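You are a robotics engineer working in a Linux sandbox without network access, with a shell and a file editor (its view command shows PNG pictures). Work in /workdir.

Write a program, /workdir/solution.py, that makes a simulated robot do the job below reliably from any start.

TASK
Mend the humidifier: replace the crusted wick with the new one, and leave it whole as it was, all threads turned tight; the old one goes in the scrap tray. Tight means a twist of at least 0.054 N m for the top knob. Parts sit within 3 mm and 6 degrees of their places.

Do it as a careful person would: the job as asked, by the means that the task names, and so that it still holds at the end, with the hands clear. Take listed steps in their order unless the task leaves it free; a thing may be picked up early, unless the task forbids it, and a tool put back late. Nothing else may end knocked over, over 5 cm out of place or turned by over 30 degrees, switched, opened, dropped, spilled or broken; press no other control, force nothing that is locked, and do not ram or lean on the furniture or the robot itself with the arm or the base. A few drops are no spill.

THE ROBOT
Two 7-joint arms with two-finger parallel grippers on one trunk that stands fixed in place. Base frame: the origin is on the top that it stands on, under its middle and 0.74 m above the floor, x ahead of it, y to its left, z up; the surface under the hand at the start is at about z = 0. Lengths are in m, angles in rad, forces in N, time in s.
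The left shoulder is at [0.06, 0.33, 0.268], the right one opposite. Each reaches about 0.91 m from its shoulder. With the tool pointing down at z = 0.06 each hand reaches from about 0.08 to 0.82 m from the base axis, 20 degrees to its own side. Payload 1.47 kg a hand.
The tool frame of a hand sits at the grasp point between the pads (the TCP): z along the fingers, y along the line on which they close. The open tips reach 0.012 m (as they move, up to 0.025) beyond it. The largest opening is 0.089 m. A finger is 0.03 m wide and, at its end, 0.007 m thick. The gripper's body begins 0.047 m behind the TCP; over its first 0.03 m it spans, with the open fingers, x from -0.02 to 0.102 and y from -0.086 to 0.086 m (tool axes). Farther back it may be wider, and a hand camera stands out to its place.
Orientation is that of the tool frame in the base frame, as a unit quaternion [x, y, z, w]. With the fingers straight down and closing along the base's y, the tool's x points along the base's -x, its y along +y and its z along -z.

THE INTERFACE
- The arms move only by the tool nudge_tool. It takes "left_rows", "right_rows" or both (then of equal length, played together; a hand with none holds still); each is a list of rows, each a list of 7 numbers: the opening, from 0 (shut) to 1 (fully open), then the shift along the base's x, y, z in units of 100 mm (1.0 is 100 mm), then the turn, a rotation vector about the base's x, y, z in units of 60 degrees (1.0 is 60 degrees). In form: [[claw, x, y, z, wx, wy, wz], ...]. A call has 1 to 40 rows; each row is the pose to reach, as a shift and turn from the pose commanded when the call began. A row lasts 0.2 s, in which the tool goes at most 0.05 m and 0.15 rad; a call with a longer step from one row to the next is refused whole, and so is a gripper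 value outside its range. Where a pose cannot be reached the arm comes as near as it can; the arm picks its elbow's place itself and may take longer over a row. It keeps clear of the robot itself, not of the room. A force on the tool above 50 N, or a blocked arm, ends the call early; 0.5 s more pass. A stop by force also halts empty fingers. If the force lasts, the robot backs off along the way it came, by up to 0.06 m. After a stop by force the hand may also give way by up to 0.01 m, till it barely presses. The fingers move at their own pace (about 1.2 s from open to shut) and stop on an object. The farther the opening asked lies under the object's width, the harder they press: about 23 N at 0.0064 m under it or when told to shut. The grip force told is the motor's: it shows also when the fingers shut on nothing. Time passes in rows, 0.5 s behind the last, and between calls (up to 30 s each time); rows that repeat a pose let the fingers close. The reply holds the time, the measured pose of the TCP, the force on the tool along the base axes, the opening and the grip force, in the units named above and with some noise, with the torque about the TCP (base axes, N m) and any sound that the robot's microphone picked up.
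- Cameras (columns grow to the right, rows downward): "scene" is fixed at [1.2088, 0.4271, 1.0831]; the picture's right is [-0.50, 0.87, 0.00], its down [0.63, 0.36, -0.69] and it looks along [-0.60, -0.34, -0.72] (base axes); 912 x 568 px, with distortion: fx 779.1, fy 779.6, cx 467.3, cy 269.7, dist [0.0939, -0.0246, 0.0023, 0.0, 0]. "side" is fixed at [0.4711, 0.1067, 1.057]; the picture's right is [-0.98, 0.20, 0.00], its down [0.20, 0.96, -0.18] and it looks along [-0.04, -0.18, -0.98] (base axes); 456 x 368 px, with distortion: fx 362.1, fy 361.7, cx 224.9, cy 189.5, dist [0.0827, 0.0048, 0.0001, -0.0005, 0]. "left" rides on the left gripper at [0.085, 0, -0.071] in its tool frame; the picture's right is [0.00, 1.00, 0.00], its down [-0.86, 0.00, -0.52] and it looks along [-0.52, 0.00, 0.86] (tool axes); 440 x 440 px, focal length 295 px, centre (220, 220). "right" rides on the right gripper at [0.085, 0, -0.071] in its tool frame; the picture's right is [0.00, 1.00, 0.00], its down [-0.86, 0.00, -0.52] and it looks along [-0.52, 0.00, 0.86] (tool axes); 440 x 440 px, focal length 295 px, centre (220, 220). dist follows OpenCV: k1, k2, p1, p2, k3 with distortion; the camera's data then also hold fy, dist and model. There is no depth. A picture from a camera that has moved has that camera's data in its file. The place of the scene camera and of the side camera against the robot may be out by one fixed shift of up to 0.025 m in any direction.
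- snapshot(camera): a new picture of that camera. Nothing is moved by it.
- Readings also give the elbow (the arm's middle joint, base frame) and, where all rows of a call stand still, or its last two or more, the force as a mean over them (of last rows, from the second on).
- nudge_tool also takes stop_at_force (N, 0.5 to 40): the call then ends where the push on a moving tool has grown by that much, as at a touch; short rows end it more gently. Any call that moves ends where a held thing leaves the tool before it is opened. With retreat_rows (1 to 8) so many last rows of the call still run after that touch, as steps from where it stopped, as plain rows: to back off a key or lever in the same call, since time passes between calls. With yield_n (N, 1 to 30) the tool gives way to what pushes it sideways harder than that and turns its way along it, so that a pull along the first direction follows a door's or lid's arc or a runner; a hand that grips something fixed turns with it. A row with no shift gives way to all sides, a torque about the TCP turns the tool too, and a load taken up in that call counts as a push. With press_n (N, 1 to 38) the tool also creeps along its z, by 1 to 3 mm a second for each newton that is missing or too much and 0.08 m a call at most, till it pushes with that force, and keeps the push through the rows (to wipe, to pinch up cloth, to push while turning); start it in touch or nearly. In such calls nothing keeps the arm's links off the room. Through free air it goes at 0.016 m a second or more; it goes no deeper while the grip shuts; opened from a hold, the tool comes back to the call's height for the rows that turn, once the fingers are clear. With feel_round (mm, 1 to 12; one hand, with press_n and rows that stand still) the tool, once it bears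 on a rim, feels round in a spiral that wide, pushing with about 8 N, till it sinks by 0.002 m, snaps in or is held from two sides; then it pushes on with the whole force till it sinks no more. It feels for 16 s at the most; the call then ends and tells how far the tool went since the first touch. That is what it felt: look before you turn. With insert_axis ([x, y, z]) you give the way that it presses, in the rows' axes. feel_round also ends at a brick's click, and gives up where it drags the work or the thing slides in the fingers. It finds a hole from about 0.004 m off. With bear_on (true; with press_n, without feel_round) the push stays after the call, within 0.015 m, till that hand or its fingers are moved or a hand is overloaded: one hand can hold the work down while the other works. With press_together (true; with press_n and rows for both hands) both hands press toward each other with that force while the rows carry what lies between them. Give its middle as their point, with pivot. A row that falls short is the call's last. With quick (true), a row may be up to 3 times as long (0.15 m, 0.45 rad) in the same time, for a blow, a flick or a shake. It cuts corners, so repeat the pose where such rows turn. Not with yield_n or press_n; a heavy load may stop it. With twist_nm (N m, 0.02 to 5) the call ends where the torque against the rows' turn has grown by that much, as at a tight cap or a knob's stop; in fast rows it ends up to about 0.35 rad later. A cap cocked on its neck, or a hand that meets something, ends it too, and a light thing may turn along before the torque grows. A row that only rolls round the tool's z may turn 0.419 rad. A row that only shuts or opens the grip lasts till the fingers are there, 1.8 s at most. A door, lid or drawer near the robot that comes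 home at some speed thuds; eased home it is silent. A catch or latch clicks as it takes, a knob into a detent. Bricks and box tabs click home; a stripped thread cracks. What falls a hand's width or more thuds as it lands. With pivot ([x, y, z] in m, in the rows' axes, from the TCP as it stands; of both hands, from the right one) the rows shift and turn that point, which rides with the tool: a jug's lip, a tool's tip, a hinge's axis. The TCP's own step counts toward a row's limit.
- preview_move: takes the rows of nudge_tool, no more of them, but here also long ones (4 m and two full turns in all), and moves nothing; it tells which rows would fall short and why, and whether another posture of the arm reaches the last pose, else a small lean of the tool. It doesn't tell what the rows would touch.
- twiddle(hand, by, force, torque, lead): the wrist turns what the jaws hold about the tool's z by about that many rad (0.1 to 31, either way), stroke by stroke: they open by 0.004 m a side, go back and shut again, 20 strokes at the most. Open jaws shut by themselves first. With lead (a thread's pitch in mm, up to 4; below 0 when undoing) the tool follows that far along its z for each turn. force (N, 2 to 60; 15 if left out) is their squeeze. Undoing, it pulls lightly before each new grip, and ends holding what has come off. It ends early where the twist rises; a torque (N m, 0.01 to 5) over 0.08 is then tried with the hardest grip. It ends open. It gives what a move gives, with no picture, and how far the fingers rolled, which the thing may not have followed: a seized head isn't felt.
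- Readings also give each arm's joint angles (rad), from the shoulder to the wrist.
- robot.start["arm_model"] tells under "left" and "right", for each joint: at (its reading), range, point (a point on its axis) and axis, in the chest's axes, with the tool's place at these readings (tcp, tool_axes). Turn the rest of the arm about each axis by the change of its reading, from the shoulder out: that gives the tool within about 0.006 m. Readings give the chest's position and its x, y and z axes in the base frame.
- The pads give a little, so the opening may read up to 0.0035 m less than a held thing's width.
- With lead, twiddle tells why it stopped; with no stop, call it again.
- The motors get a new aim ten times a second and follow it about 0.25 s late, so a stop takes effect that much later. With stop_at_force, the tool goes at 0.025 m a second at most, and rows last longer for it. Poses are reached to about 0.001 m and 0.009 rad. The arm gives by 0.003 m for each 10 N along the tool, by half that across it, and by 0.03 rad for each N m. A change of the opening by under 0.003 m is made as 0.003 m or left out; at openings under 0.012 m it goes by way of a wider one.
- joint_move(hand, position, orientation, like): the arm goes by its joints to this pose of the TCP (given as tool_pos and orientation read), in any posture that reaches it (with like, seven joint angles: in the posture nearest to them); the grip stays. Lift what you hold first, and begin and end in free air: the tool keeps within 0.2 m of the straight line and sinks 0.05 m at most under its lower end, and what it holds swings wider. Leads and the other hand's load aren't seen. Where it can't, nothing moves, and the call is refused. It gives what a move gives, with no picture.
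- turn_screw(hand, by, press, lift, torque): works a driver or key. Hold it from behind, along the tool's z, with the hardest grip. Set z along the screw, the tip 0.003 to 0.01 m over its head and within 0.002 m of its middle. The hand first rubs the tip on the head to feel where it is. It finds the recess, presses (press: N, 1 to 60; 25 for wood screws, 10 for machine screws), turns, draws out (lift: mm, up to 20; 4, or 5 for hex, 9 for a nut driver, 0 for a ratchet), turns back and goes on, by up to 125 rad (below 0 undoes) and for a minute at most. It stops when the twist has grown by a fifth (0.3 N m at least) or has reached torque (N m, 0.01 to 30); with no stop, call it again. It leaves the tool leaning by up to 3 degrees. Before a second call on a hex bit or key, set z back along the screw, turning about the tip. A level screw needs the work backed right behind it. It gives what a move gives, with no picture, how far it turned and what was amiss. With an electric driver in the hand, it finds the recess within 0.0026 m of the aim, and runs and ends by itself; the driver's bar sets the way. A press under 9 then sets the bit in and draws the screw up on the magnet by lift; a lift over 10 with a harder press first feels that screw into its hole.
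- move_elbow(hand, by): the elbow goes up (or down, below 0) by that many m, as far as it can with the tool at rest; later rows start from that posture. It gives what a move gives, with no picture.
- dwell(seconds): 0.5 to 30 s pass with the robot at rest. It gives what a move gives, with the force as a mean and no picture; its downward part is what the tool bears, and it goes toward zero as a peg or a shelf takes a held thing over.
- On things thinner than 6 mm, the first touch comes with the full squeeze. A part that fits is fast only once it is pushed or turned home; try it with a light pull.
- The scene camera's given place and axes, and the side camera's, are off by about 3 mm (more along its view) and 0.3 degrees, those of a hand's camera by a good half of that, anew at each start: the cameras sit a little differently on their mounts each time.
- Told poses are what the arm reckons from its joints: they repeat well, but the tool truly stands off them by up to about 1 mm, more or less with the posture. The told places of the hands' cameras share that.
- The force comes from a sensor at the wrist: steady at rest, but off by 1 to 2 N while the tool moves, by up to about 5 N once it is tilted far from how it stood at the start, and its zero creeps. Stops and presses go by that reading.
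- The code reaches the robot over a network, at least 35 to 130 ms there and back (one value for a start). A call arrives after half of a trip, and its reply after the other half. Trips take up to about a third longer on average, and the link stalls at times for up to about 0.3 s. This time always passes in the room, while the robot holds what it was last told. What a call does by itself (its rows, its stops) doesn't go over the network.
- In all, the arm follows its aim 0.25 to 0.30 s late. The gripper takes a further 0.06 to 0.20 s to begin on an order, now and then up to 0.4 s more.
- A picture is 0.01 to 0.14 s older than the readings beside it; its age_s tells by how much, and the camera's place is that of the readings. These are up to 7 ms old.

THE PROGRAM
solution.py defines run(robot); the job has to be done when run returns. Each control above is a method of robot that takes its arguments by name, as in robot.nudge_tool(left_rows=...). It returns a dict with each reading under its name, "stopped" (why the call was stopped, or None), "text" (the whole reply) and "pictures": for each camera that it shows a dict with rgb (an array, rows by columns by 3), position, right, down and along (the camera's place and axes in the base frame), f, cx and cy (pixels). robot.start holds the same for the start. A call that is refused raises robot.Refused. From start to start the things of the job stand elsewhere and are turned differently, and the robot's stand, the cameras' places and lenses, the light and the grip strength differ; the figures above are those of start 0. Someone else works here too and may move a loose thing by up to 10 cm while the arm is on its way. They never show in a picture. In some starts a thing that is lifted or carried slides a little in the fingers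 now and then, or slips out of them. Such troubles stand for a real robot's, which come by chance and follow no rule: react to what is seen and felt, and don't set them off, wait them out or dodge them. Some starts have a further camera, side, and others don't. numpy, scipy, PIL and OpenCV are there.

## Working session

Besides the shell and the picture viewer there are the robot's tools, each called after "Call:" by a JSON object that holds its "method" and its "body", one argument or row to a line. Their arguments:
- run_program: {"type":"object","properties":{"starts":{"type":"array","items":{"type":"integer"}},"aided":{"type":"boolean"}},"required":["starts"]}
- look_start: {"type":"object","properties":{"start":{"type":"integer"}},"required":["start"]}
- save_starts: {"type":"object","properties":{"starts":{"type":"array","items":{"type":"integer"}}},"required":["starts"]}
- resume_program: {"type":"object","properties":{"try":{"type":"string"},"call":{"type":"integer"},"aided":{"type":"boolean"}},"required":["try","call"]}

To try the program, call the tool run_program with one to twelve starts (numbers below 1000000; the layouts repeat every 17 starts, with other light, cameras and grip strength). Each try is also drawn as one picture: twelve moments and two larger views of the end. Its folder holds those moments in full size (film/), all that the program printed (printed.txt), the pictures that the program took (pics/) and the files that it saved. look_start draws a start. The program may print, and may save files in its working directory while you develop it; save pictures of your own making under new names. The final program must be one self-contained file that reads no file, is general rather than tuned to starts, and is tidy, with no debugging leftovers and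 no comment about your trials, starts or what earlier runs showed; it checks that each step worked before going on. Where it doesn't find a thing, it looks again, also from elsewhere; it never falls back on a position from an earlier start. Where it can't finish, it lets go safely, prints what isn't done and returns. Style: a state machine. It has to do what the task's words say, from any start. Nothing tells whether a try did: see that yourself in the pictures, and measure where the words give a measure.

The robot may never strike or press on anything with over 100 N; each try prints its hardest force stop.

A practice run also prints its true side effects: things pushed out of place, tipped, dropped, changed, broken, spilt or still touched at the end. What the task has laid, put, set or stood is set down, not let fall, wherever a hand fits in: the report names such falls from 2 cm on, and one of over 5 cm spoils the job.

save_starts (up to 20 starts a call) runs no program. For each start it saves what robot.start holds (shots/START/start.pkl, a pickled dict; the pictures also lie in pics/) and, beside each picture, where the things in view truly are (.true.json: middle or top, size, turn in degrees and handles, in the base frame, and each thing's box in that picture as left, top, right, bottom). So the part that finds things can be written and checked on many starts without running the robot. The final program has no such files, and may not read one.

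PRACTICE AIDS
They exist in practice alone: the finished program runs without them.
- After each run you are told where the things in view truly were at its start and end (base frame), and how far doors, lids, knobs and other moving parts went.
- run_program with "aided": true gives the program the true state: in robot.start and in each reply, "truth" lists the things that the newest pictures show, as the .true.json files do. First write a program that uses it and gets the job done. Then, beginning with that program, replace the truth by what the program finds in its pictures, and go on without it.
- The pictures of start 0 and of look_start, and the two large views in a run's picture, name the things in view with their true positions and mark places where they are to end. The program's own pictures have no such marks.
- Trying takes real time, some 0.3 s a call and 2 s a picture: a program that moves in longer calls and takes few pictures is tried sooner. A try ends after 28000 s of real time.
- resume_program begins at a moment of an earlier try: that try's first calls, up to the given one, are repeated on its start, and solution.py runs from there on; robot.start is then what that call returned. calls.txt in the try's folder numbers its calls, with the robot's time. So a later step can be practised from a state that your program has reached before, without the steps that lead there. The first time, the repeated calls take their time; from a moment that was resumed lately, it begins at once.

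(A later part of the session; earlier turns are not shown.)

```bash
cd /workdir && cat src/worker.py
```

```text
# ---------------------------------------------------------------- looking, taking and putting

FAST, CARRY, SLOW, FEEL = 0.04, 0.03, 0.015, 0.002     # metres a row
TOUCH = 3.5                                             # N
HEAVY = 2.7                                             # N, more than any one part weighs
NEAR = 0.05
TIP = BOARD_TOP + ROD_TOP
PROBES = [ZERO] + [radius * heading(2 * np.pi * (k + offset) / count)
                   for radius, count, offset in ((0.0015, 6, 0), (0.0028, 9, 0.5)) for k in range(count)]


class Worker:
    """The working hand with what it holds; each skill checks its own outcome."""

    def __init__(self, hand, world):
        self.hand, self.world = hand, world
        self.held, self.width = None, 0.0
        self.gripped = self.hold = None         # the part's pose in the tool frame: as taken, as last seen
        self.empty_force = hand.force
        self.azimuths = {}                      # the hand's heading where it left a part

    # moving

    def held_pose(self):
        return self.hand.pose.then(self.hold)

    def load(self):
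        return (self.empty_force - self.hand.force)[2]

    def cruising(self, tool):
        """The pose, at the height where the hand and its load pass over everything."""
        bottom = lowest(placed_spheres(tool, self.hand.opening))
        if self.held:
            bottom = min(bottom, tool.then(self.hold).to_world(self.held.shape.hull())[:, 2].min())
        return tool.shifted(UP * (self.world.cruise() - bottom))

    def overhead(self, tool, rise=0.0):
        """A pose in reach over this one, upright enough for the camera to see what lies below."""
        above = self.cruising(Pose(tool.position, tool_axes(azimuth_of(tool), min(tilt_of(tool), 0.25))))
        inward = -heading(self.hand.bearing(tool.position))
        options = [above.shifted(UP * rise + inward * 0.01 * k) for k in sorted(range(-20, 40), key=abs)]
        return next((pose for pose in options if self.hand.spare(pose) > 0), options[0])

    def check_hold(self):
        part = self.held
        if part and self.hand.opening < self.width - 0.005:
            self.held = None
            if part in self.world.stack:
                raise Setback(f"the fingers have come off the {part.name}")
            self.world.lying[part], self.world.astray = self.world.on_floor(self.held_pose()), part
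            raise Lost(f"the {part.name} has slipped from the fingers")

    def go(self, *legs, **options):
        stopped = self.hand.move(*legs, **options)
        self.check_hold()
        if stopped:
            raise Setback("the arm was stopped on its way")

    def feel(self, *legs, force=TOUCH, opening=None):
        """Goes along the legs till it touches something; tells whether it did."""
        stopped = self.hand.move(*legs, opening=opening, stop_at_force=force)
        self.check_hold()
        return bool(stopped)

    def rise(self):
        """The legs that lead straight up to the cruising height."""
        up = self.cruising(self.hand.aim)
        return [(up, CARRY)] * 2 if up.position[2] > self.hand.aim.position[2] + 0.004 else []

    def travel(self, goal, opening=None):
        self.go(*self.rise(), (goal, CARRY if self.held else FAST), opening=opening)

    def settle(self, tool):
        """Goes to the pose and makes up for what the arm's joints fall short of it."""
        self.go((tool, SLOW))
        miss = (tool.position - self.hand.pose.position) * [1, 1, 0]
        if np.linalg.norm(miss) > 0.0004:
            self.go((tool.shifted(miss), SLOW))

    def stance(self, part, hold, place, posts, first=None):
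        """The best tool pose for the part at this place that the robot says it can reach."""
        for _, tool in self.world.stances(part, hold, place, posts, first)[:4]:
            if self.hand.reaches(self.cruising(tool), tool):
                return tool
        return None

    # looking

    def look(self):
        """A new view; the held part is measured in it and then masked."""
        view = self.hand.look()
        if self.held:
            self.measure_hold(view)
            view.hide(self.held_pose().to_world(self.held.shape.hull()))
        return view

    def measure_hold(self, view):
        """Fits the held part, whose height and lean stay as gripped unless it has slid; tells whether it is seen."""
        tool, gripped = self.hand.pose, self.hand.pose.then(self.gripped)
        seen = sight_held(view, self.held, self.held_pose(), tool)
        if seen.edges < 0.5:
            return False
        slide = gripped.inverse().then(seen.pose)
        if abs(slide.position[2]) > 0.002 or slide.lean > 0.05:
            self.gripped = tool.inverse().then(seen.pose)
        else:
            seen = sight([view], self.held, gripped, (0.002, 0.002, 0.0002), (0.01, 0.01, 0), gripped.axes, slack=5)
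        self.hold = tool.inverse().then(seen.pose)
        return True

    def lookouts(self, point):
        """Views of a point's surroundings from above, from either side and from nearer by."""
        frame = Pose(point, turn(UP * self.hand.azimuth_at(point, EASY_SWING)))
        for place in frame.to_world(np.array([[0, 0, 0], [0, 0.1, 0], [-0.12, 0, 0], [0, -0.1, 0]])):
            self.travel(self.overhead(self.hand.upright_at(place), 0.08))
            yield self.look()

    def find_base(self, view=None, stack=None):
        """Measures where the humidifier stands, and searches for it if that is not where it was."""
        world, known, view = self.world, self.world.base, view or self.look()
        whole = humidifier(stack or world.stack)
        seen = near = sight([view], whole, known)
        if not near.sure:
            views = chain([view], self.lookouts(known.position))
            seen = next(filter(None, (search(view, whole, known, 0.14, world.bench.open_at) for view in views)), None)
        if not seen:
            raise Setback("the humidifier is not to be seen")
        world.base = Pose(seen.pose.to_world(UP * ROD_TOP)).at_height(BOARD_TOP)
        if seen is not near or apart(known.position, world.base.position) > 0.012:
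            raise Setback("the humidifier stands elsewhere")

    def find_mounted(self, part):
        self.find_base()
        return self.world.seat(part)

    def find_lying(self, part):
        world, known = self.world, self.world.lying[part]
        seen = sight([self.look()], part, known)
        if not seen.sure:
            world.astray = part
            raise Lost(f"the {part.name} is not in its place")
        world.lying[part] = pose = world.settled(seen.pose)
        if apart(known.position, pose.position) > 0.012:
            raise Setback(f"the {part.name} stands elsewhere")
        return pose

    def find_tray(self):
        known, aim = self.world.tray, self.hand.aim
        for view in chain([self.look()], self.lookouts(known.position)):
            pose = search_tray([view], known.position, 0.24)
            if pose:
                self.world.tray = pose
                if apart(known.position, pose.position) > 0.03 or self.hand.aim is not aim:
                    raise Setback("the scrap tray stands elsewhere")
                return
        raise Setback("the scrap tray is not to be seen")

    def find_astray(self, part):
        """Looks for a part that may have come to rest anyhow: on the rod, on the floor or on something else."""
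        world, views = self.world, []
        for point in (world.lying[part].position, world.base.position, world.tray.position):
            views += self.lookouts(point)
            standing = search_all(views, part, world.on_floor(Pose(point)), 0.2, world.bench.open_at)
            guesses = [world.seat(part)] + ([standing.pose] if standing else [])
            pose = search_fallen(views, part, guesses, point, 0.25, world.bench)
            if pose:
                return pose
        raise Stuck(f"the {part.name} is not to be seen")

    # taking

    def take(self, part, known, tool, find, width=None):
        """Comes down to the tool pose, following the part from its known pose in two looks, and grips it."""
        hand, width, offset = self.hand, width or part.width, tool.shifted(-known.position)
        opening = width + SPARE_OPENING
        self.travel(self.overhead(tool))
        pose = find(part)
        tool = offset.shifted(pose.position)
        if apart(hand.aim.position, tool.position) > 0.003 or hand.aim.position[2] > tool.position[2] + 0.065:
            near = tool.shifted(UP * NEAR)
            over = max(self.cruising(tool), near, key=lambda pose: pose.position[2])
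            self.go((over, FAST), (near, CARRY), opening=opening)
            first, pose = pose, find(part)
            if apart(first.position, pose.position) > 0.005:
                raise Setback(f"the {part.name} is not at rest")
            tool = offset.shifted(pose.position)
        if self.feel((tool.shifted(UP * 0.035), SLOW), (tool, SLOW), force=6, opening=opening):
            if hand.pose.position[2] > tool.position[2] + 0.007:
                raise Setback(f"the hand met something over the {part.name}")
            self.go((hand.aim.shifted(UP * 0.001), SLOW))
        self.grip(part, pose, width)

    def grip(self, part, pose, width):
        self.empty_force = self.hand.force
        self.hand.grip(0.8 * width - 0.003)
        if abs(self.hand.opening - width) > 0.0015 + 0.1 * width:
            self.hand.grip(width + SPARE_OPENING)
            raise Setback(f"the fingers missed the {part.name}")
        hold = self.hand.pose.inverse().then(pose)
        self.held, self.width = part, self.hand.opening
        self.hold = self.gripped = Pose(hold.position * [1, 0, 1], hold.axes)

    def lift(self):
        """Draws the held part straight up to the cruising height, and measures how it sits in the hand."""
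        low, part = self.hand.aim, self.held
        self.go((self.cruising(low), SLOW))
        if self.load() > HEAVY:
            self.feel((low.shifted(-UP * 0.005), 2 * FEEL))
            self.world.stack += (part,)
            raise Setback(f"the humidifier comes up with the {part.name}")
        if not self.measure_hold(self.hand.look()):
            raise Misheld(f"the {part.name} sits badly in the fingers")

    # putting

    def let_go(self):
        """Opens the fingers and draws them up from the part."""
        self.held = None
        self.go((self.hand.aim, 1), (self.hand.aim.shifted(UP * NEAR), SLOW), opening=self.width + SPARE_OPENING)

    def lower_onto(self, place, azimuth, force=TOUCH):
        """Lowers the held part till it bears on something; returns how far its foot is over the place."""
        tool = tool_for(self.hold, place, azimuth)
        near = tool.shifted(UP * 0.009)
        legs = [(near, SLOW)] if self.hand.aim.position[2] > near.position[2] else []
        self.feel(*legs, (tool.shifted(-UP * 0.012), FEEL), force=force)
        return self.held_pose().position[2] - place.position[2]

    def set_down(self, place, azimuth):
        part, tool = self.held, tool_for(self.hold, place, azimuth)
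        self.go(*self.rise(), (self.cruising(tool), CARRY), (tool.shifted(UP * NEAR), CARRY))
        self.look()
        if self.lower_onto(place, azimuth) > 0.014:
            self.world.obstacles.append(post(part, self.held_pose()))
            raise Setback(f"something is in the way of the {part.name}")
        self.world.lying[part], self.azimuths[part, "lying"] = self.world.on_floor(self.held_pose()), azimuth
        self.let_go()
        self.find_lying(part)

    def over_rod(self, azimuth, gap, offset=ZERO):
        """The tool pose that holds the mouth of the part's hole `gap` (m) over the rod's tip."""
        return tool_for(self.hold, self.world.base.at_height(TIP + gap - self.held.entry).shifted(offset), azimuth)

    def aim_at_rod(self, azimuth):
        """Looks at the rod from near by and brings the held part over it."""
        above = self.cruising(self.over_rod(azimuth, 0))
        if tilt_of(above) > 0.5:
            self.go((above.shifted(-0.06 * heading(azimuth)), CARRY))
            self.find_base()
        self.go((self.cruising(self.over_rod(azimuth, 0)), CARRY))
        self.find_base()

    def enter_rod(self, azimuth):
        """Slips the held part's hole over the rod's tip, feeling round for it if need be."""
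        for attempt, offset in enumerate([ZERO, *PROBES]):
            if attempt == 1:
                self.go(*self.rise())
                self.aim_at_rod(azimuth)
            if self.held.entry and attempt < 2:
                self.feel((self.over_rod(azimuth, 0.012), SLOW))
            self.settle(self.over_rod(azimuth, 0.004, offset))
            self.feel((self.hand.aim.shifted(-UP * 0.013), FEEL))
            if self.held_pose().to_world(UP * self.held.entry)[2] < TIP - 0.006:
                return
            self.go((self.hand.aim.shifted(UP * 0.005), SLOW))
        raise Misheld(f"the {self.held.name} doesn't find the rod")

    def slide_home(self, azimuth, hanging):
        """Lowers the held part along the rod, easing it aside where it catches; `hanging` is the force off the rod."""
        seat, best, probe = self.world.seat(self.held).position[2], np.inf, 0
        place = Pose(self.held_pose().position).at_height(seat)
        while probe < len(PROBES):
            gap = self.lower_onto(place.shifted(PROBES[probe]), azimuth, force=5)
            if gap < 0.003 or (gap < 0.008 and probe > 5):
                return
            probe += 1
            if gap < best - 0.002:
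                push = np.clip(self.hand.force - hanging, -2.5, 2.5)
                place, best, probe = Pose(self.held_pose().position + 0.0004 * push).at_height(seat), gap, 0
            self.go((self.hand.aim.shifted(UP * 0.003), SLOW))
        raise Misheld(f"the {self.held.name} doesn't go down to its seat")
```

```bash
cd /workdir && cat src/job.py
```

```text
# ---------------------------------------------------------------- the job

ASSEMBLY = (NEW_WICK, *MOUNTED)
PITCH = 0.00125
THREAD_LENGTH = 0.0075
PRESS = 5               # N, keeps the bowl from turning with the knob
TIGHT = 0.08            # N m, with a margin over what the task asks
UNDO, DO_UP = 1, -1
TOPPLED = 0.9           # rad
PATIENCE = 5            # how often the same setback is put up with


class Job:
    """The state machine: each state does one step, checks it, and returns the next state."""

    def __init__(self, robot):
        self.robot = robot
        self.hand = self.world = self.worker = None
        self.home = None            # where the humidifier stood before it was brought closer
        self.calibrated, self.tight = False, True

    def survey(self):
        """Finds the board and the things on it, and takes the arm that isn't needed out of the way."""
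        hands = {1: Hand(self.robot, "left"), -1: Hand(self.robot, "right")}
        views = [hand.look(self.robot.start["pictures"][hand.side]) for hand in hands.values()]
        for sign, hand in hands.items():
            hand.move((Pose([0.27, sign * 0.22, 0.42], tool_axes(0.0)), FAST))
            views.append(hand.look())
        bench = Bench(views)
        self.hand, idle = hands[bench.free_side], hands[-bench.free_side]
        idle.move((idle.upright_at(np.array([0.3, idle.sign * 0.4, 0.42])), FAST))
        middle = Pose(bench.board.position)
        for along in (-0.2, 0.05, -0.1, None):
            base = search_all(views, humidifier((OLD_WICK, *MOUNTED)), middle, 0.33, bench.on_board)
            wick = search_all(views, NEW_WICK, middle, 0.33, bench.on_board)
            tray = search_tray(views, middle.position, 0.42)
            if base and wick and tray:
                break
            if along is None:
                raise Stuck("the humidifier, the new wick or the scrap tray is not to be seen")
            self.hand.move((self.hand.upright_at(bench.board.to_world(np.array([along, 0, 0.33]))), FAST))
            views.append(self.hand.look())
        base, wick = (Pose(seen.pose.position).at_height(BOARD_TOP) for seen in (base, wick))
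        self.world = World(self.hand, bench, base, tray, wick)
        self.worker = Worker(self.hand, self.world)
        return self.decide

    def decide(self):
        """Picks the next step from where the parts are."""
        hand, worker, world = self.hand, self.worker, self.world
        if worker.held in world.stack:
            worker.let_go()
        if hand.swing(hand.aim) > WIDEST_SWING:
            hand.roll(hand.roll_room(-hand.sign))
        if worker.held:
            return self.scrap if worker.held is OLD_WICK else self.mount if worker.held is self.wanted() else self.park
        if world.astray:
            return self.fetch
        if OLD_WICK in world.stack:
            if KNOB not in world.stack:
                return self.take_off
            if self.tight and world.knob_spare(world.base.position) < 0.012:
                return self.bring_closer
            return self.unscrew if self.calibrated else self.calibrate
        if self.wanted():
            return self.fetch
        if not self.tight:
            return self.screw
        return self.inspect if self.home is None else self.put_back

    def wanted(self):
        """The loose part that has to go to its place next, if any."""
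        world = self.world
        if OLD_WICK in world.stack:
            return None
        if OLD_WICK in world.lying and not world.in_tray(world.lying[OLD_WICK]):
            return OLD_WICK
        return ASSEMBLY[len(world.stack)] if len(world.stack) < len(ASSEMBLY) else None

    def calibrate(self):
        """Finds how the camera sits on the hand, from views of the humidifier with the wrist rolled."""
        hand, world = self.hand, self.world
        point = world.base.at_height(0.235).position - 0.025 * heading(hand.bearing(world.base.position))
        self.worker.travel(hand.upright_at(point), open_for(KNOB))
        shots = []
        for k in range(4):
            if k:
                hand.roll(hand.sign * 1.55)
            shots.append((hand.look(), hand.pose))
            self.worker.find_base(shots[-1][0])

        def mount(values):
            return CAMERA.then(Pose(values[:3], turn(values[3:6])))

        def scene(values):
            for view, tool in shots:
                view.camera = tool.then(mount(values))
            return [(view, humidifier(world.stack).shape, world.base.shifted(values[6:])) for view, _ in shots]

        values, share = fit(scene, (0.0015, 0.0015, 0.003, 0.003, 0.003, 0.003, 0.005, 0.005, 0.0003))
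        if share < 0.6:
            raise Setback("the views of the humidifier don't agree")
        hand.camera, self.calibrated = mount(values), True
        world.base = world.base.shifted(values[6:] * [1, 1, 0])
        return self.decide

    # the humidifier as a whole

    def carry_humidifier(self, goal):
        """Takes it by the tight knob and carries it just clear of the board."""
        hand, worker, world = self.hand, self.worker, self.world
        hold = intended_hold(KNOB, 25)
        far = max(world.base.position, goal, key=lambda point: apart(point, hand.shoulder))
        tool = worker.stance(KNOB, hold, Pose(far + UP * KNOB.seat), world.posts(BOWL))
        if not tool:
            raise Stuck("the knob is out of reach")
        worker.take(KNOB, world.seat(KNOB), tool.shifted(world.base.position - far), worker.find_mounted)
        start, end = hand.aim, hand.aim.shifted(goal - world.base.position)
        try:
            worker.go((start.shifted(UP * 0.006), FEEL), (end.shifted(UP * 0.006), 0.008), (end, FEEL))
        finally:
            world.base = Pose(worker.held_pose().position).at_height(BOARD_TOP)
        worker.let_go()
        worker.find_base()

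    def bring_closer(self):
        self.home = self.world.base.position if self.home is None else self.home
        self.carry_humidifier(self.world.work_spot())
        return self.decide

    def put_back(self):
        if self.world.clear_way(self.home) < 0.005:
            raise Stuck("the humidifier's place is no longer free")
        self.carry_humidifier(self.home)
        self.home = None
        return self.decide

    # the knob

    def see_knob(self):
        """Finds the humidifier's axis, and how far up its thread the knob is."""
        world, view = self.world, self.hand.look()
        hidden = view.hidden
        view.hide(world.knob().to_world(KNOB.shape.hull()))
        self.worker.find_base(view, world.stack[:-1])
        view.hidden = hidden
        seen = sight([view], KNOB, world.knob(), (1e-4, 1e-4, 0.003), (0, 0, 0))
        if not seen.sure:
            world.stack, world.lying[KNOB], world.astray = world.stack[:-1], world.on_floor(world.base), KNOB
            raise Lost("the knob is not on the rod")
        world.knob_rise = seen.pose.position[2] - world.seat(KNOB).position[2]

    def grip_knob(self, way):
        """Winds the open hand back for a stroke this way, and centres it on the knob."""
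        hand, worker, world = self.hand, self.worker, self.world
        hold, above = intended_hold(KNOB, 0), world.knob().shifted(UP * 0.03)
        around = worker.held is KNOB
        if not around:
            azimuth = azimuth_of(hand.aim) if tilt_of(hand.aim) < 0.02 else hand.azimuth_at(above.position, EASY_SWING)
            worker.travel(tool_for(hold, above, azimuth), open_for(KNOB))
        worker.held = None
        hand.roll(hand.roll_room(-way), opening=KNOB.width + 0.009)
        self.see_knob()
        tool = tool_for(hold, world.knob(), azimuth_of(hand.aim))
        if around:
            worker.go((tool, SLOW))
        elif worker.feel((tool.shifted(UP * 0.02), SLOW), (tool, SLOW), force=6):
            raise Setback("the hand met something over the knob")
        worker.grip(KNOB, world.knob(), KNOB.width)

    def stroke(self, angle, **options):
        """Turns the held knob along its thread, bearing down on it; returns why it stopped early, or None."""
        rise = angle * PITCH / (2 * np.pi)
        stopped = self.hand.roll(angle, rise, press_n=PRESS, **options)
        self.world.knob_rise = np.clip(self.world.knob_rise + rise, 0, THREAD_LENGTH)
        return stopped

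    def knob_is_free(self):
        """Whether the held knob rises without the humidifier's weight."""
        hand, worker = self.hand, self.worker
        start = hand.pose.position[2]
        for _ in range(8):
            worker.go((hand.aim.shifted(UP * 0.002), FEEL))
            if worker.load() > HEAVY:
                worker.go((hand.aim.shifted(-UP * 0.002), FEEL))
                return False
            if hand.pose.position[2] > start + 0.003:
                return True
        return False

    def unscrew(self):
        hand, world = self.hand, self.world
        for _ in range(16):
            self.grip_knob(UNDO)
            self.tight = False
            self.stroke(hand.roll_room(UNDO))
            if world.knob_rise > THREAD_LENGTH - 0.0005 and self.knob_is_free():
                world.stack = world.stack[:-1]
                self.worker.lift()
                return self.decide
        raise Stuck("the knob doesn't come off")

    def start_knob(self):
        """Sets the held knob on the rod's tip and turns it till the thread has it."""
        hand, worker, world = self.hand, self.worker, self.world
        for offset in PROBES[:7]:
            worker.go(*worker.rise())
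            hand.roll(hand.roll_room(UNDO))
            azimuth = azimuth_of(hand.aim)
            worker.aim_at_rod(azimuth)
            worker.settle(worker.over_rod(azimuth, 0.004, offset))
            worker.feel((hand.aim.shifted(-UP * 0.012), 0.0015), force=3)
            hand.roll(hand.roll_room(DO_UP), per_row=ROW_TURN, about=worker.held_pose().position, press_n=PRESS)
            worker.check_hold()
            worker.look()
            rise = worker.held_pose().position[2] - world.seat(KNOB).position[2]
            if rise < THREAD_LENGTH + 0.0015:
                world.stack, world.knob_rise = (*world.stack, KNOB), min(rise, THREAD_LENGTH)
                return self.screw
        raise Misheld("the knob doesn't take the thread")

    def screw(self):
        hand, world = self.hand, self.world
        for _ in range(16):
            self.grip_knob(DO_UP)
            if world.knob_rise > 1.2 * PITCH:
                self.stroke(hand.roll_room(DO_UP), twist_nm=0.15)
            elif self.tighten():
                self.worker.let_go()
                self.see_knob()
                if world.knob_rise > 0.002:
                    raise Stuck("the knob binds above its seat")
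                self.tight = True
                return self.decide
        raise Stuck("the knob doesn't get tight")

    def tighten(self):
        """Turns slowly up to the seat and then in small steps; tells whether the twist has come to what is tight."""
        hand, idle = self.hand, self.hand.twist
        for _ in range(8):
            if hand.roll_room(DO_UP) > -0.3:
                break
            if self.stroke(max(hand.roll_room(DO_UP), -4.6), per_row=0.12, twist_nm=0.06):
                for _ in range(5):
                    self.stroke(DO_UP * 0.1, per_row=0.05)
                    if hand.twist - idle >= TIGHT:
                        return True
        return False

    # the parts

    def take(self, part, place, tilts, posts, find, first=None):
        """Grips the part with the first of these leans for which the hand has room; tells whether there was one."""
        for tilt in tilts:
            tool = self.worker.stance(part, intended_hold(part, tilt), place, posts, first)
            if tool:
                self.worker.take(part, place, tool, find)
                return True
        return False

    def take_off(self):
        """Lifts the topmost part off the rod."""
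        worker, world = self.worker, self.world
        part = world.stack[-1]
        if not self.take(part, world.seat(part), world.rod_tilts(part), world.posts(BOWL), worker.find_mounted):
            raise Stuck(f"the hand can't get at the {part.name}")
        worker.azimuths[part, "rod"] = azimuth_of(self.hand.aim)
        world.stack = world.stack[:-1]
        worker.lift()
        return self.decide

    def pick_up(self, part):
        """Grips and lifts a loose part; tells whether the hand had room for it."""
        worker, world = self.worker, self.world
        place, tilts = world.lying[part], world.rod_tilts(part)
        tilts, posts = (tilts, world.posts(BOWL, part)) if world.on_rod(place) else (
            [*tilts, *OTHER_TILTS], world.posts(part))
        if not self.take(part, place, tilts, posts, worker.find_lying, worker.azimuths.get((part, "lying"))):
            return False
        del world.lying[part]
        if world.astray is part:
            world.astray = None
        worker.lift()
        return True

    def fetch(self):
        """Picks up the part that is astray, or else the one that is wanted next."""
        world = self.world
        part = world.astray = world.astray or self.wanted()
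        if world.lying[part].lean > TOPPLED and part is not HOUSING:
            return self.right_up
        return self.decide if self.pick_up(part) else self.make_room

    def make_room(self):
        """Takes away a neighbour of the part that the hand can't get at."""
        if any(self.pick_up(part) for part in self.world.neighbours()):
            return self.decide
        raise Stuck(f"the hand can't get at the {self.world.astray.name}")

    def park(self):
        """Sets the held part down where it can wait."""
        worker, world, part = self.worker, self.world, self.worker.held
        place = world.parking_spot(part, worker.hold)
        tool = worker.stance(part, worker.hold, place, world.posts(part))
        if not tool:
            world.obstacles.append([*place.position[:2], 0, 0])
            raise Setback(f"the arm can't set the {part.name} down there")
        worker.set_down(place, azimuth_of(tool))
        return self.decide

    def scrap(self):
        """Sets the old wick down in the tray."""
        worker, world = self.worker, self.world
        tool = worker.stance(OLD_WICK, worker.hold, Pose(world.tray.position), world.posts("tray"))
        if not tool:
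            raise Misheld("the hand can't bring the old wick to the scrap tray")
        worker.travel(worker.overhead(tool))
        worker.find_tray()
        worker.set_down(Pose(world.tray.position), azimuth_of(tool))
        return self.decide

    def mount(self):
        """Threads the held part on the rod, lowers it to its seat and sees that it sits there."""
        worker, world, part = self.worker, self.world, self.worker.held
        tool = worker.stance(part, worker.hold, world.seat(part), world.posts(BOWL), worker.azimuths.get((part, "rod")))
        if not tool or np.abs(np.subtract(part.tilts, hold_tilt(worker.hold))).min() > 8:
            raise Misheld(f"the {part.name} can't go on the rod as it is held")
        azimuth = azimuth_of(tool)
        worker.travel(worker.overhead(tool))
        if part is KNOB:
            return self.start_knob
        worker.find_base()
        worker.aim_at_rod(azimuth)
        hanging = self.hand.force
        worker.enter_rod(azimuth)
        worker.slide_home(azimuth, hanging)
        world.stack += (part,)
        worker.let_go()
        view = worker.look()
        worker.find_base(view)
        seen = sight([view], part, world.seat(part), (0.001, 0.001, 0.003), (0.02, 0.02, 0))
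        if not seen.sure or seen.pose.position[2] > world.seat(part).position[2] + 0.0025 or seen.pose.lean > 0.04:
            world.stack, world.lying[part], world.astray = world.stack[:-1], world.on_floor(world.base), part
            raise Lost(f"the {part.name} is not on its seat")
        return self.decide

    def recover(self):
        """Finds the part that is astray, so that it can be picked up again."""
        worker, world, part = self.worker, self.world, self.world.astray
        worker.go((self.hand.aim, 1), *worker.rise(), opening=open_for(part))
        pose = worker.find_astray(part)
        if part in REVERSIBLE and pose.axes[:, 2] @ (self.hand.shoulder + UP - pose.position) < 0:
            pose = upturned(part, pose)
        world.lying[part] = world.settled(pose)
        return self.decide

    def right_up(self):
        """Takes a toppled part by its waist, turns it toward upright as far as it can, and lets it tip the rest."""
        worker, world, part = self.worker, self.world, self.world.astray
        plan = world.righting(part)
        if not plan:
            return self.make_room
        width, grasp, release = plan
        worker.take(part, world.lying[part], grasp, worker.find_lying, width)
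        above = worker.cruising(release)
        low = above.shifted(UP * (BOARD_TOP + 0.01 - world.cruise()))
        worker.go(*worker.rise(), (above, CARRY), (low, CARRY))
        worker.feel((low.shifted(-UP * 0.03), FEEL))
        world.lying[part] = world.on_floor(worker.held_pose())
        worker.let_go()
        raise Lost(f"the {part.name} had toppled")

    def inspect(self):
        """Has a last look at the humidifier and the tray, from a height that leaves the hand clear of them."""
        worker, world = self.worker, self.world
        worker.find_base()
        worker.travel(worker.overhead(self.hand.upright_at(world.tray.position), 0.1))
        worker.find_tray()
        worker.find_lying(OLD_WICK)
        if self.wanted():
            return self.decide
        print("The humidifier has its new wick and is closed tight; the old wick is in the scrap tray.")
        return None

    # giving up

    def let_go_safely(self):
        """Sets down what the hand holds, if need be right where it is, and takes the hand clear."""
        hand, worker = self.hand, self.worker
        if worker.held and worker.held not in self.world.stack:
            with suppress(Setback, Stuck, self.robot.Refused):
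                self.park()
        with suppress(Setback, self.robot.Refused):
            if worker.held:
                worker.feel((hand.aim.shifted(-UP * (worker.held_pose().position[2] + 0.01)), SLOW))
                worker.let_go()
        with suppress(Setback, self.robot.Refused):
            worker.travel(worker.overhead(hand.aim, 0.08))

    def left_undone(self):
        world = self.world
        missing = [part.name for part in ASSEMBLY if part not in world.stack]
        if OLD_WICK not in world.lying or not world.in_tray(world.lying[OLD_WICK]):
            yield "the old wick is not in the scrap tray"
        if missing:
            yield "not mounted: " + ", ".join(missing)
        if not self.tight:
            yield "the knob is not tight"
        if self.home is not None:
            yield "the humidifier is not back in its place"

    def give_up(self, reason):
        print(f"The job is not done, as {reason}.")
        if self.worker:
            self.let_go_safely()
            for item in self.left_undone():
                print(f" - {item}")


def run(robot):
    job, setbacks = Job(robot), Counter()
    state = job.survey
    while state:
        try:
            state = state()
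        except Setback as setback:
            print(f"Setback: {setback}.")
            setbacks[str(setback)] += 1
            if setbacks[str(setback)] > PATIENCE:
                state = job.give_up(setback)
            else:
                state = {Lost: job.recover, Misheld: job.park}.get(type(setback), job.decide)
        except (Stuck, robot.Refused) as trouble:
            state = job.give_up(trouble)
```

```bash
cd /workdir && cat exp/h.py exp/t_fallen.py exp/sabotage.py exp/devlog.py exp/show.sh; ls runs | tail -30; nproc
```

```text
"""offline harness: loads the current source and rebuilds views from runs"""
import re, sys, json, glob, pickle, os
import cv2, numpy as np
np.set_printoptions(precision=1, suppress=True, linewidth=170)
exec(''.join(open(f'/workdir/src/{n}.py').read() for n in open('/workdir/src/order').read().split()))
PARTS = {p.name: p for p in (OLD_WICK, NEW_WICK, *MOUNTED)}
def load(path):
    d = json.load(open(path + '.json')); d['rgb'] = cv2.imread(path + '.png')[:, :, ::-1].copy(); return d
def sights(run): return pickle.load(open(f'/workdir/runs/{run}/sights.pkl', 'rb'))
@lru_cache(None)
def pic_table(run):
    files = sorted(f[:-5] for f in glob.glob(f'/workdir/runs/{run}/pics/*.json') if re.search(r'\d_(left|right).json', f) and '/000_' not in f)
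    files.sort(key=lambda f: int(f.split('/')[-1].split('_')[0]))
    pos = [np.array(json.load(open(f + '.json'))['position']) for f in files]
    table, k = {}, 0
    for no, cam in sorted({s['pic']: tuple(s['cam'][0]) for s in sights(run) if s['pic'] > 0}.items()):
        for j in range(k, min(k + 4, len(files))):
            if np.linalg.norm(pos[j] - cam) < 0.006: table[no], k = files[j], j + 1; break
    return table
def pic_file(run, s): return pic_table(run)[s['pic']]
def view_of(run, s):
    pos, axes, opening, side = s['tool']
    pic = load(pic_file(run, s))
    v = View(pic, Pose(*s['cam']), finger_mask(pic, opening), s['mat']); v.rgb = pic['rgb']
    return v, Pose(pos, axes)
def overlay(view, items, size=440, box=None):
    pts = [view.project(pose.to_world(shape.outline_in(view, pose)[0])) for shape, pose in items]
    allp = np.vstack(pts)
    if box is None:
        lo = np.maximum(allp.min(0) - 25, 0).astype(int); hi = (allp.max(0) + 25).astype(int); box = (lo[0], lo[1], hi[0], hi[1])
    im = view.rgb[box[1]:box[3], box[0]:box[2], ::-1]; sc = size / max(im.shape[:2])
    im = cv2.resize((255 * (im / 255.) ** 0.75).astype(np.uint8), None, fx=sc, fy=sc, interpolation=cv2.INTER_CUBIC)
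    for p, c in zip(pts, [(0, 0, 255), (0, 255, 0), (255, 0, 0), (0, 255, 255)] * 3):
        for q in p:
            x, y = (q - box[:2] + 0.5) * sc - 0.5
            cv2.circle(im, (int(round(x * 4)), int(round(y * 4))), 4, c, -1, shift=2)
    return im
def grid(ims, cols, out):
    H = max(i.shape[0] for i in ims); W = max(i.shape[1] for i in ims)
    ims = [cv2.copyMakeBorder(i, 0, H - i.shape[0], 0, W - i.shape[1], 0) for i in ims]
    while len(ims) % cols: ims.append(np.zeros_like(ims[0]))
    cv2.imwrite(out, np.vstack([np.hstack(ims[i:i + cols]) for i in range(0, len(ims), cols)]))
def fallen(run): return pickle.load(open(f'/workdir/runs/{run}/fallen.pkl', 'rb'))
@lru_cache(None)
def cam_files(run):
    files = sorted(f[:-5] for f in glob.glob(f'/workdir/runs/{run}/pics/*.json') if re.search(r'\d_(left|right).json', f) and '/000_' not in f)
    files.sort(key=lambda f: int(f.split('/')[-1].split('_')[0]))
    return files, np.array([json.load(open(f + '.json'))['position'] for f in files])
def view_at(run, s):
    files, pos = cam_files(run)
    near = [i for i in range(len(files)) if np.linalg.norm(pos[i] - s['cam'][0]) < 0.006]
    tab = pic_table(run); before = [files.index(tab[k]) for k in tab if k <= s['pic']]
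    i = min(near, key=lambda i: abs(i - max(before, default=0) - 0.1))
    pic = load(files[i]); v = View(pic, Pose(*s['cam']), finger_mask(pic, s['tool'][2]), s['mat']); v.rgb = pic['rgb']; v.file = files[i]
    return v
def fallen_case(run, c):
    b = Bench.__new__(Bench); b.__dict__.update(c['bench']); b.board = Pose(*b.board)
    return [view_at(run, s) for s in c['views']], PARTS[c['part']], [Pose(*g) for g in c['guesses']], c['around'], c['span'], b
exec(open('/workdir/exp/h.py').read())
import time
from multiprocessing import Pool
def one(a):
    run,i=a; c=fallen(run)[i]; t=c['true']
    if not t: return ''
    args=fallen_case(run,c); part=args[1]; t0=time.process_time()
    pose=search_fallen(*args)
    f=lambda p: p and '%s lean %.0f'%((p.to_world(UP*part.shape.height/2)-t['centre'])*1000,np.degrees(p.lean))
    return '%s %d %s nv%d true %s tilt %s | was %s | now %s cpu %.1f'%(run,i,part.name,len(args[0]),t['centre'],t['tilt'],f(c['out'] and Pose(*c['out'])),f(pose),time.process_time()-t0)
jobs=[(r.split('/')[-2],i) for pat in sys.argv[1:] for r in sorted(glob.glob(f'/workdir/runs/{pat}/fallen.pkl')) for i in range(len(pickle.load(open(r,'rb'))))]
cv2.setNumThreads(1)
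with Pool(os.cpu_count()) as p:
    for l in p.imap(one,jobs): print(l)


# ================= DEV SABOTEUR: drops parts on purpose to exercise the recovery =================
SAB = {'plan': None, 'rows': None}
def _plan(robot):
    rng = np.random.default_rng(int(abs(np.sum(robot.start['left_tool_pos']) * 1e4 + robot.start['pictures']['left']['rgb'].sum()) % 1e6))
    big = [(n, p) for n in ('fan', 'housing', 'deflector') for p in ('take_off', 'fetch')]
    small = [(n, p) for n in ('retainer', 'spacer', 'knob', 'new wick') for p in ('fetch',)] + [('retainer', 'take_off'), ('spacer', 'take_off'), ('old wick', 'take_off')]
    picks = [big[i] for i in rng.permutation(len(big))[:SAB_BIG]] + [small[i] for i in rng.permutation(len(small))[:SAB_SMALL]]
    return {k: int(rng.integers(4, 14)) if rng.random() < 0.5 else int(rng.integers(14, 27)) for k in picks}
SAB_BIG, SAB_SMALL = 0, 4
_lift = Worker.lift
def lift(self):
    if SAB['plan'] is None: SAB['plan'] = _plan(self.hand.robot); log('SAB plan', SAB['plan'])
    SAB['rows'] = SAB['plan'].pop((self.held.name, sys._getframe(1).f_code.co_name), None); SAB['part'] = self.held
    _lift(self)
Worker.lift = lift
_nudge2 = Hand.nudge
def nudge(self, rows, end, **o):
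    n = SAB['rows']
    if n is None or o or not DEV['job'].worker.held:
        SAB['rows'] = None
        return _nudge2(self, rows, end, **o)
    if n >= len(rows):
        SAB['rows'] -= len(rows)
        return _nudge2(self, rows, end, **o)
    SAB['rows'] = None; shut = self.claw; wide = (SAB['part'].width + 0.014) / FULL_OPENING
    rows = rows[:max(n - 1, 0)] + [[wide, *r[1:]] for r in rows[max(n - 1, 0):n + 2]]
    _nudge2(self, rows, end); self.aim = self.pose
    self.robot.dwell(seconds=0.5)
    _nudge2(self, [self.row(ZERO, ZERO)], self.aim)
    print('   SAB dropped', SAB['part'].name, 'at', self.pose.position * 1000)
    return 'the held thing left the tool'
Hand.nudge = nudge


# ================= DEV LOG =================
import sys, time, pickle, traceback
np.set_printoptions(precision=1, suppress=True, linewidth=200)
TRUE = {'humidifier': 'humidifier water bowl', 'old wick': 'crusted wick', 'new wick': 'new wick', 'retainer': 'wick retainer', 'fan': 'fan cartridge',
        'spacer': 'spacer', 'housing': 'humidifier housing', 'deflector': 'air deflector', 'knob': 'top knob'}
DEV = {'calls': 0, 'pics': 0, 'truth': [], 't': 0, 'sights': [], 'fallen': [], 'quiet': 0}
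_LOG = open('log.txt', 'w'); _print = print
def log(*a): _print(*a, file=_LOG, flush=True)
def print(*a): _print(*a); log(*a)
def _true(name):
    for t in DEV['truth']:
        if TRUE.get(name, '?') in t['name'] and 'centre' in t: return t
def _chain(n=3):
    f = sys._getframe(2); out = []
    while f and len(out) < n:
        if f.f_code.co_name not in ('<genexpr>', '<listcomp>', 'wrapper', 'go', 'feel', 'move', 'nudge', 'sight', '<lambda>'): out.append(f.f_code.co_name)
        f = f.f_back
    return '<'.join(out)
_sight = sight
def sight(view, part, guess, *a, **k):
    seen = _sight(view, part, guess, *a, **k)
    if not DEV['quiet']: _note(view, part, guess, seen, 'see')
    return seen
def _note(view, part, guess, seen, what):
    views = view if isinstance(view, list) else [view]; view = views[-1]
    t = _true(part.name); err = ''
    if t:
        h = t['foot_top_z']; mid = seen.pose.to_world(UP * (ROD_TOP if part.name == 'humidifier' else part.shape.height / 2))
        err = 'ERR %s z %.1f ttilt %s' % ((mid[:2] - t['centre'][:2]) * 1000, (seen.pose.position[2] - h[0]) * 1000, t['tilt'])
    log('      %s p%d %s %s d%s lean %.1f e%.2f c%.2f %s [%s]' % (what, getattr(view, 'no', -1), part.name, seen.pose.position * 1000, (seen.pose.position - guess.position) * 1000, np.degrees(seen.pose.lean), seen.edges, seen.tint, err, _chain(3)))
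    DEV['sights'].append(dict(pic=getattr(view, 'no', -1), part=part.name, cam=(view.camera.position, view.camera.axes), guess=(guess.position, guess.axes), pose=(seen.pose.position, seen.pose.axes),
                              edges=seen.edges, tint=seen.tint, true=t, why=_chain(3), stack=[p.name for p in DEV['job'].world.stack] if DEV.get('job') and DEV['job'].world else None, tool=getattr(view, 'tool', None), mat=view.mat_tone,
                              views=[dict(pic=getattr(v, 'no', -1), cam=(v.camera.position, v.camera.axes), tool=getattr(v, 'tool', None), mat=v.mat_tone) for v in views]))
def _quiet(name, part_at):
    f = globals()[name]
    def wrapper(*a, **k):
        DEV['quiet'] += 1
        try: out = f(*a, **k)
        finally: DEV['quiet'] -= 1
        part = a[part_at]; pose = getattr(out, 'pose', out)
        if not DEV['quiet']:
            if name == 'search_fallen':
                b = a[5]; DEV['fallen'].append(dict(part=part.name, guesses=[(g.position, g.axes) for g in a[2]], around=a[3], span=a[4], true=_true(part.name), bench=dict(b.__dict__, board=(b.board.position, b.board.axes)),
                    out=out and (out.position, out.axes), views=[dict(pic=v.no, cam=(v.camera.position, v.camera.axes), tool=v.tool, mat=v.mat_tone) for v in a[0]]))
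            if pose is None: log('      %s %s: None' % (name, part.name))
            else: _note(a[0], part, a[2] if isinstance(a[2], Pose) else pose, out if hasattr(out, 'pose') else Sighting(pose, 1, 1), name)
        return out
    globals()[name] = wrapper
for _n in ('sight_held', 'search', 'search_fallen'): _quiet(_n, 1)
_look = Hand.look
def look(self, picture=None):
    v = _look(self, picture); v.no = DEV['calls'] if picture is None else 0; v.tool = (self.pose.position, self.pose.axes, self.opening, self.side); return v
Hand.look = look
_nudge = Hand.nudge
def nudge(self, rows, end, **o):
    st = _nudge(self, rows, end, **o); r = self.reply; snd = [l for l in r['text'].split('\n') if 'sound' in l or 'heard' in l]
    log('   %d t%.1f %s n%d p%s miss%s az%.0f sw%.0f ti%.0f F%s Tz%.2f o%.1f el%.0f %s%s%s [%s]' % (DEV['calls'], r['time_s'], self.side[0], len(rows), self.pose.position * 1000, (self.pose.position - end.position) * 1000, np.degrees(azimuth_of(self.pose)), np.degrees(self.swing(self.pose)),
          np.degrees(tilt_of(self.pose)), self.read('wrist_force'), self.read('wrist_torque')[2], self.opening * 1000, self.read('elbow')[2] * 1000, ','.join(k[:5] for k in o), ' STOP:' + st[:110] if st else '', ' SOUND:%s' % snd if snd else '', _chain(2)))
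    return st
Hand.nudge = nudge
def _state(name):
    f = getattr(Job, name)
    def wrapper(self, *a):
        DEV['job'] = self
        log('== %s call %d t%.0f cpu%.0f held=%s stack=%d' % (name, DEV['calls'], DEV['t'], time.process_time(), self.worker and self.worker.held and self.worker.held.name, len(self.world.stack) if self.world else -1))
        if name == 'recover' and DEV['truth']:
            r = self.hand.robot; r.dwell(seconds=1.0); r.snapshot(camera='scene'); t = _true(self.world.astray.name) or {}
            print('   ASTRAY truth', self.world.astray.name, {k: t.get(k) for k in ('centre', 'tilt', 'foot_top_z')}, 'last', self.world.lying[self.world.astray].position * 1000)
        try: return f(self, *a)
        finally:
            if name == 'calibrate': m = CAMERA.inverse().then(self.hand.camera); log('   mount mm', m.position * 1000, 'mrad', rotvec(m.axes) * 1000)
    setattr(Job, name, wrapper)
for _n in 'survey calibrate bring_closer put_back unscrew start_knob screw take_off fetch park scrap mount recover right_up make_room inspect'.split(): _state(_n)
class Spy:
    def __init__(self, robot): self._r = robot
    def __getattr__(self, name):
        f = getattr(self._r, name)
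        if name in ('start', 'Refused') or not callable(f): return f
        def call(*a, **k):
            DEV['calls'] += 1
            rep = f(*a, **k)
            if 'truth' in rep: DEV['truth'] = rep['truth']
            DEV['t'] = rep.get('time_s', DEV['t'])
            if name == 'preview_move' and 'every row is in reach' not in rep: log('   PREVIEW', rep['text'][:300])
            return rep
        return call
_run = run
def run(robot):
    DEV['truth'] = robot.start.get('truth', [])
    try: _run(Spy(robot))
    except Exception: print(traceback.format_exc())
    print('END t', DEV['t'], 'calls', DEV['calls'], 'cpu', time.process_time())
    pickle.dump(DEV['sights'], open('sights.pkl', 'wb')); pickle.dump(DEV['fallen'], open('fallen.pkl', 'wb'))
#!/bin/bash
# show.sh run from_call to_call : compact log
awk -v a=$2 -v b=$3 '{ if ($1 ~ /^[0-9]+$/) c=$1; if (c>=a && c<=b) print }' /workdir/runs/$1/log.txt | grep -v "search<" | sed -e 's/STOP:stopped in row \([0-9]*\) ([a-z]* hand): /STOP\1 /; s/the force on the tool changed.*\[/F [/; s/the torque grew.*\[/T [/; s/   */ /g; s/\[ /[/g; s/find<//; s/measure_hold<look/mh/; s/ttilt 0 //' | cut -c1-${4:-170}
021_start38
022_start40
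023_start43
024_start46
025_start38
026_start40
027_start47
027_start48
027_start49
027_start50
027_start51
027_start52
027_start53
027_start54
027_start55
027_start56
027_start57
027_start58
028_start59
028_start60
028_start61
028_start62
028_start63
028_start64
028_start65
028_start66
028_start67
028_start68
028_start69
028_start70
2
```

```bash
cd /workdir && ls runs/*/fallen.pkl | wc -l && time timeout 560 python3 exp/t_fallen.py '028_*' 2>&1 | cut -c1-190
```

```text
45
028_start59 0 old wick nv4 true [0.55, -0.101, 0.047] tilt 0 | was [0.4 0.3 0.9] lean 1 | now [0.4 0.3 0.9] lean 1 cpu 3.4
028_start59 1 spacer nv4 true [0.473, 0.1, 0.017] tilt 0 | was [0.1 0.3 0.7] lean 4 | now [0.1 0.3 0.7] lean 4 cpu 3.9
028_start60 0 retainer nv4 true [0.394, -0.037, 0.017] tilt 0 | was [ 0.2 -0.4 -1.3] lean 2 | now [ 0.2 -0.4 -1.3] lean 2 cpu 2.7
028_start61 0 spacer nv4 true [0.359, -0.226, 0.01] tilt 90 | was [ 0.4 -0.3 -1.2] lean 87 | now [ 0.4 -0.3 -1.2] lean 87 cpu 4.5
028_start61 1 spacer nv4 true [0.206, 0.062, 0.017] tilt 0 | was [ 0.1  1.2 -1.3] lean 4 | now [ 0.1  1.2 -1.3] lean 4 cpu 3.8
028_start61 2 spacer nv4 true [0.255, 0.127, 0.017] tilt 0 | was [-0.6  0.2  0.1] lean 3 | now [-0.6  0.2  0.1] lean 3 cpu 3.9
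028_start61 3 old wick nv4 true [0.366, 0.009, 0.047] tilt 0 | was [ 0.9 -0.3 -0.2] lean 0 | now [ 0.9 -0.3 -0.2] lean 0 cpu 3.3
028_start62 0 retainer nv4 true [0.562, -0.137, 0.017] tilt 0 | was [ 2.1 -1.9 -2.6] lean 1 | now [ 2.1 -1.9 -2.6] lean 1 cpu 2.7
028_start62 1 old wick nv4 true [0.618, 0.186, 0.027] tilt 90 | was [ 3.1 -1.9 -1.8] lean 94 | now [ 3.1 -1.9 -1.8] lean 94 cpu 4.2
028_start62 2 old wick nv4 true [0.619, 0.193, 0.027] tilt 90 | was [ 2.1 -0.7 -1.2] lean 90 | now [ 2.1 -0.7 -1.2] lean 90 cpu 4.5
028_start62 3 old wick nv4 true [0.627, 0.228, 0.03] tilt 180 | was [ 1.8 -0.1 -1.6] lean 1 | now [ 1.8 -0.1 -1.6] lean 1 cpu 3.3
028_start63 0 retainer nv4 true [0.568, -0.066, 0.085] tilt 0 | was [  1.1  -0.3 -12.6] lean 177 | now [  1.1  -0.3 -12.6] lean 177 cpu 4.2
028_start63 1 retainer nv4 true [0.568, -0.066, 0.085] tilt 0 | was [  0.7  -0.  -12.1] lean 177 | now [  0.7  -0.  -12.1] lean 177 cpu 4.2
028_start63 2 retainer nv4 true [0.568, -0.066, 0.085] tilt 0 | was [  0.7  -0.4 -12.8] lean 178 | now [  0.7  -0.4 -12.8] lean 178 cpu 4.1


028_start63 5 retainer nv4 true [0.524, 0.271, 0.008] tilt 180 | was [ 0.7  0.6 -2.2] lean 176 | now [ 0.7  0.6 -2.2] lean 176 cpu 3.9
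028_start63 6 retainer nv4 true [0.524, 0.271, 0.008] tilt 180 | was [ 0.6  0.1 -0.8] lean 176 | now [ 0.6  0.1 -0.8] lean 176 cpu 4.2
028_start63 7 retainer nv4 true [0.555, 0.32, 0.008] tilt 0 | was [ 0.5  0.2 -0.5] lean 1 | now [ 0.5  0.2 -0.5] lean 1 cpu 2.7
028_start64 0 retainer nv4 true [0.482, 0.03, 0.017] tilt 0 | was [ 0.9 -0.3 -1.4] lean 1 | now [ 0.9 -0.3 -1.4] lean 1 cpu 2.9
028_start64 1 old wick nv4 true [0.32, 0.085, 0.043] tilt 0 | was [ 0.5 -0.5 -0.9] lean 1 | now [ 0.5 -0.5 -0.9] lean 1 cpu 3.5
028_start65 0 spacer nv4 true [0.585, 0.181, 0.017] tilt 0 | was [-1.3  0.6  1.4] lean 5 | now [-1.3  0.6  1.4] lean 5 cpu 4.7
028_start67 0 old wick nv4 true [0.53, -0.021, 0.047] tilt 0 | was [0.1 1.6 1.7] lean 1 | now [0.1 1.6 1.7] lean 1 cpu 3.5
028_start67 1 fan nv4 true [0.567, 0.241, 0.012] tilt 0 | was [0.1 2.2 1. ] lean 1 | now [0.1 2.2 1. ] lean 1 cpu 1.8
028_start68 0 old wick nv4 true [0.48, 0.002, 0.047] tilt 0 | was [ 0.8  0.2 -0.6] lean 1 | now [ 0.8  0.2 -0.6] lean 1 cpu 3.3
028_start68 1 retainer nv4 true [0.296, -0.123, 0.017] tilt 0 | was [ 0.4  0.4 -0.9] lean 2 | now [ 0.4  0.4 -0.9] lean 2 cpu 2.7
028_start69 0 old wick nv4 true [0.395, 0.033, 0.039] tilt 90 | was [ 0.4  0.5 -1.8] lean 89 | now [ 0.4  0.5 -1.8] lean 89 cpu 6.5
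028_start70 0 spacer nv4 true [0.298, -0.066, 0.017] tilt 180 | was [-0.1  0.3 -1.3] lean 3 | now [-0.1  0.3 -1.3] lean 3 cpu 3.6
028_start70 1 fan nv4 true [0.358, 0.007, 0.104] tilt 0 | was [-1.6  0.3 -1. ] lean 0 | now [-1.6  0.3 -1. ] lean 0 cpu 28.4
real	1m20.346s
user	1m56.733s
sys	0m11.570s
```

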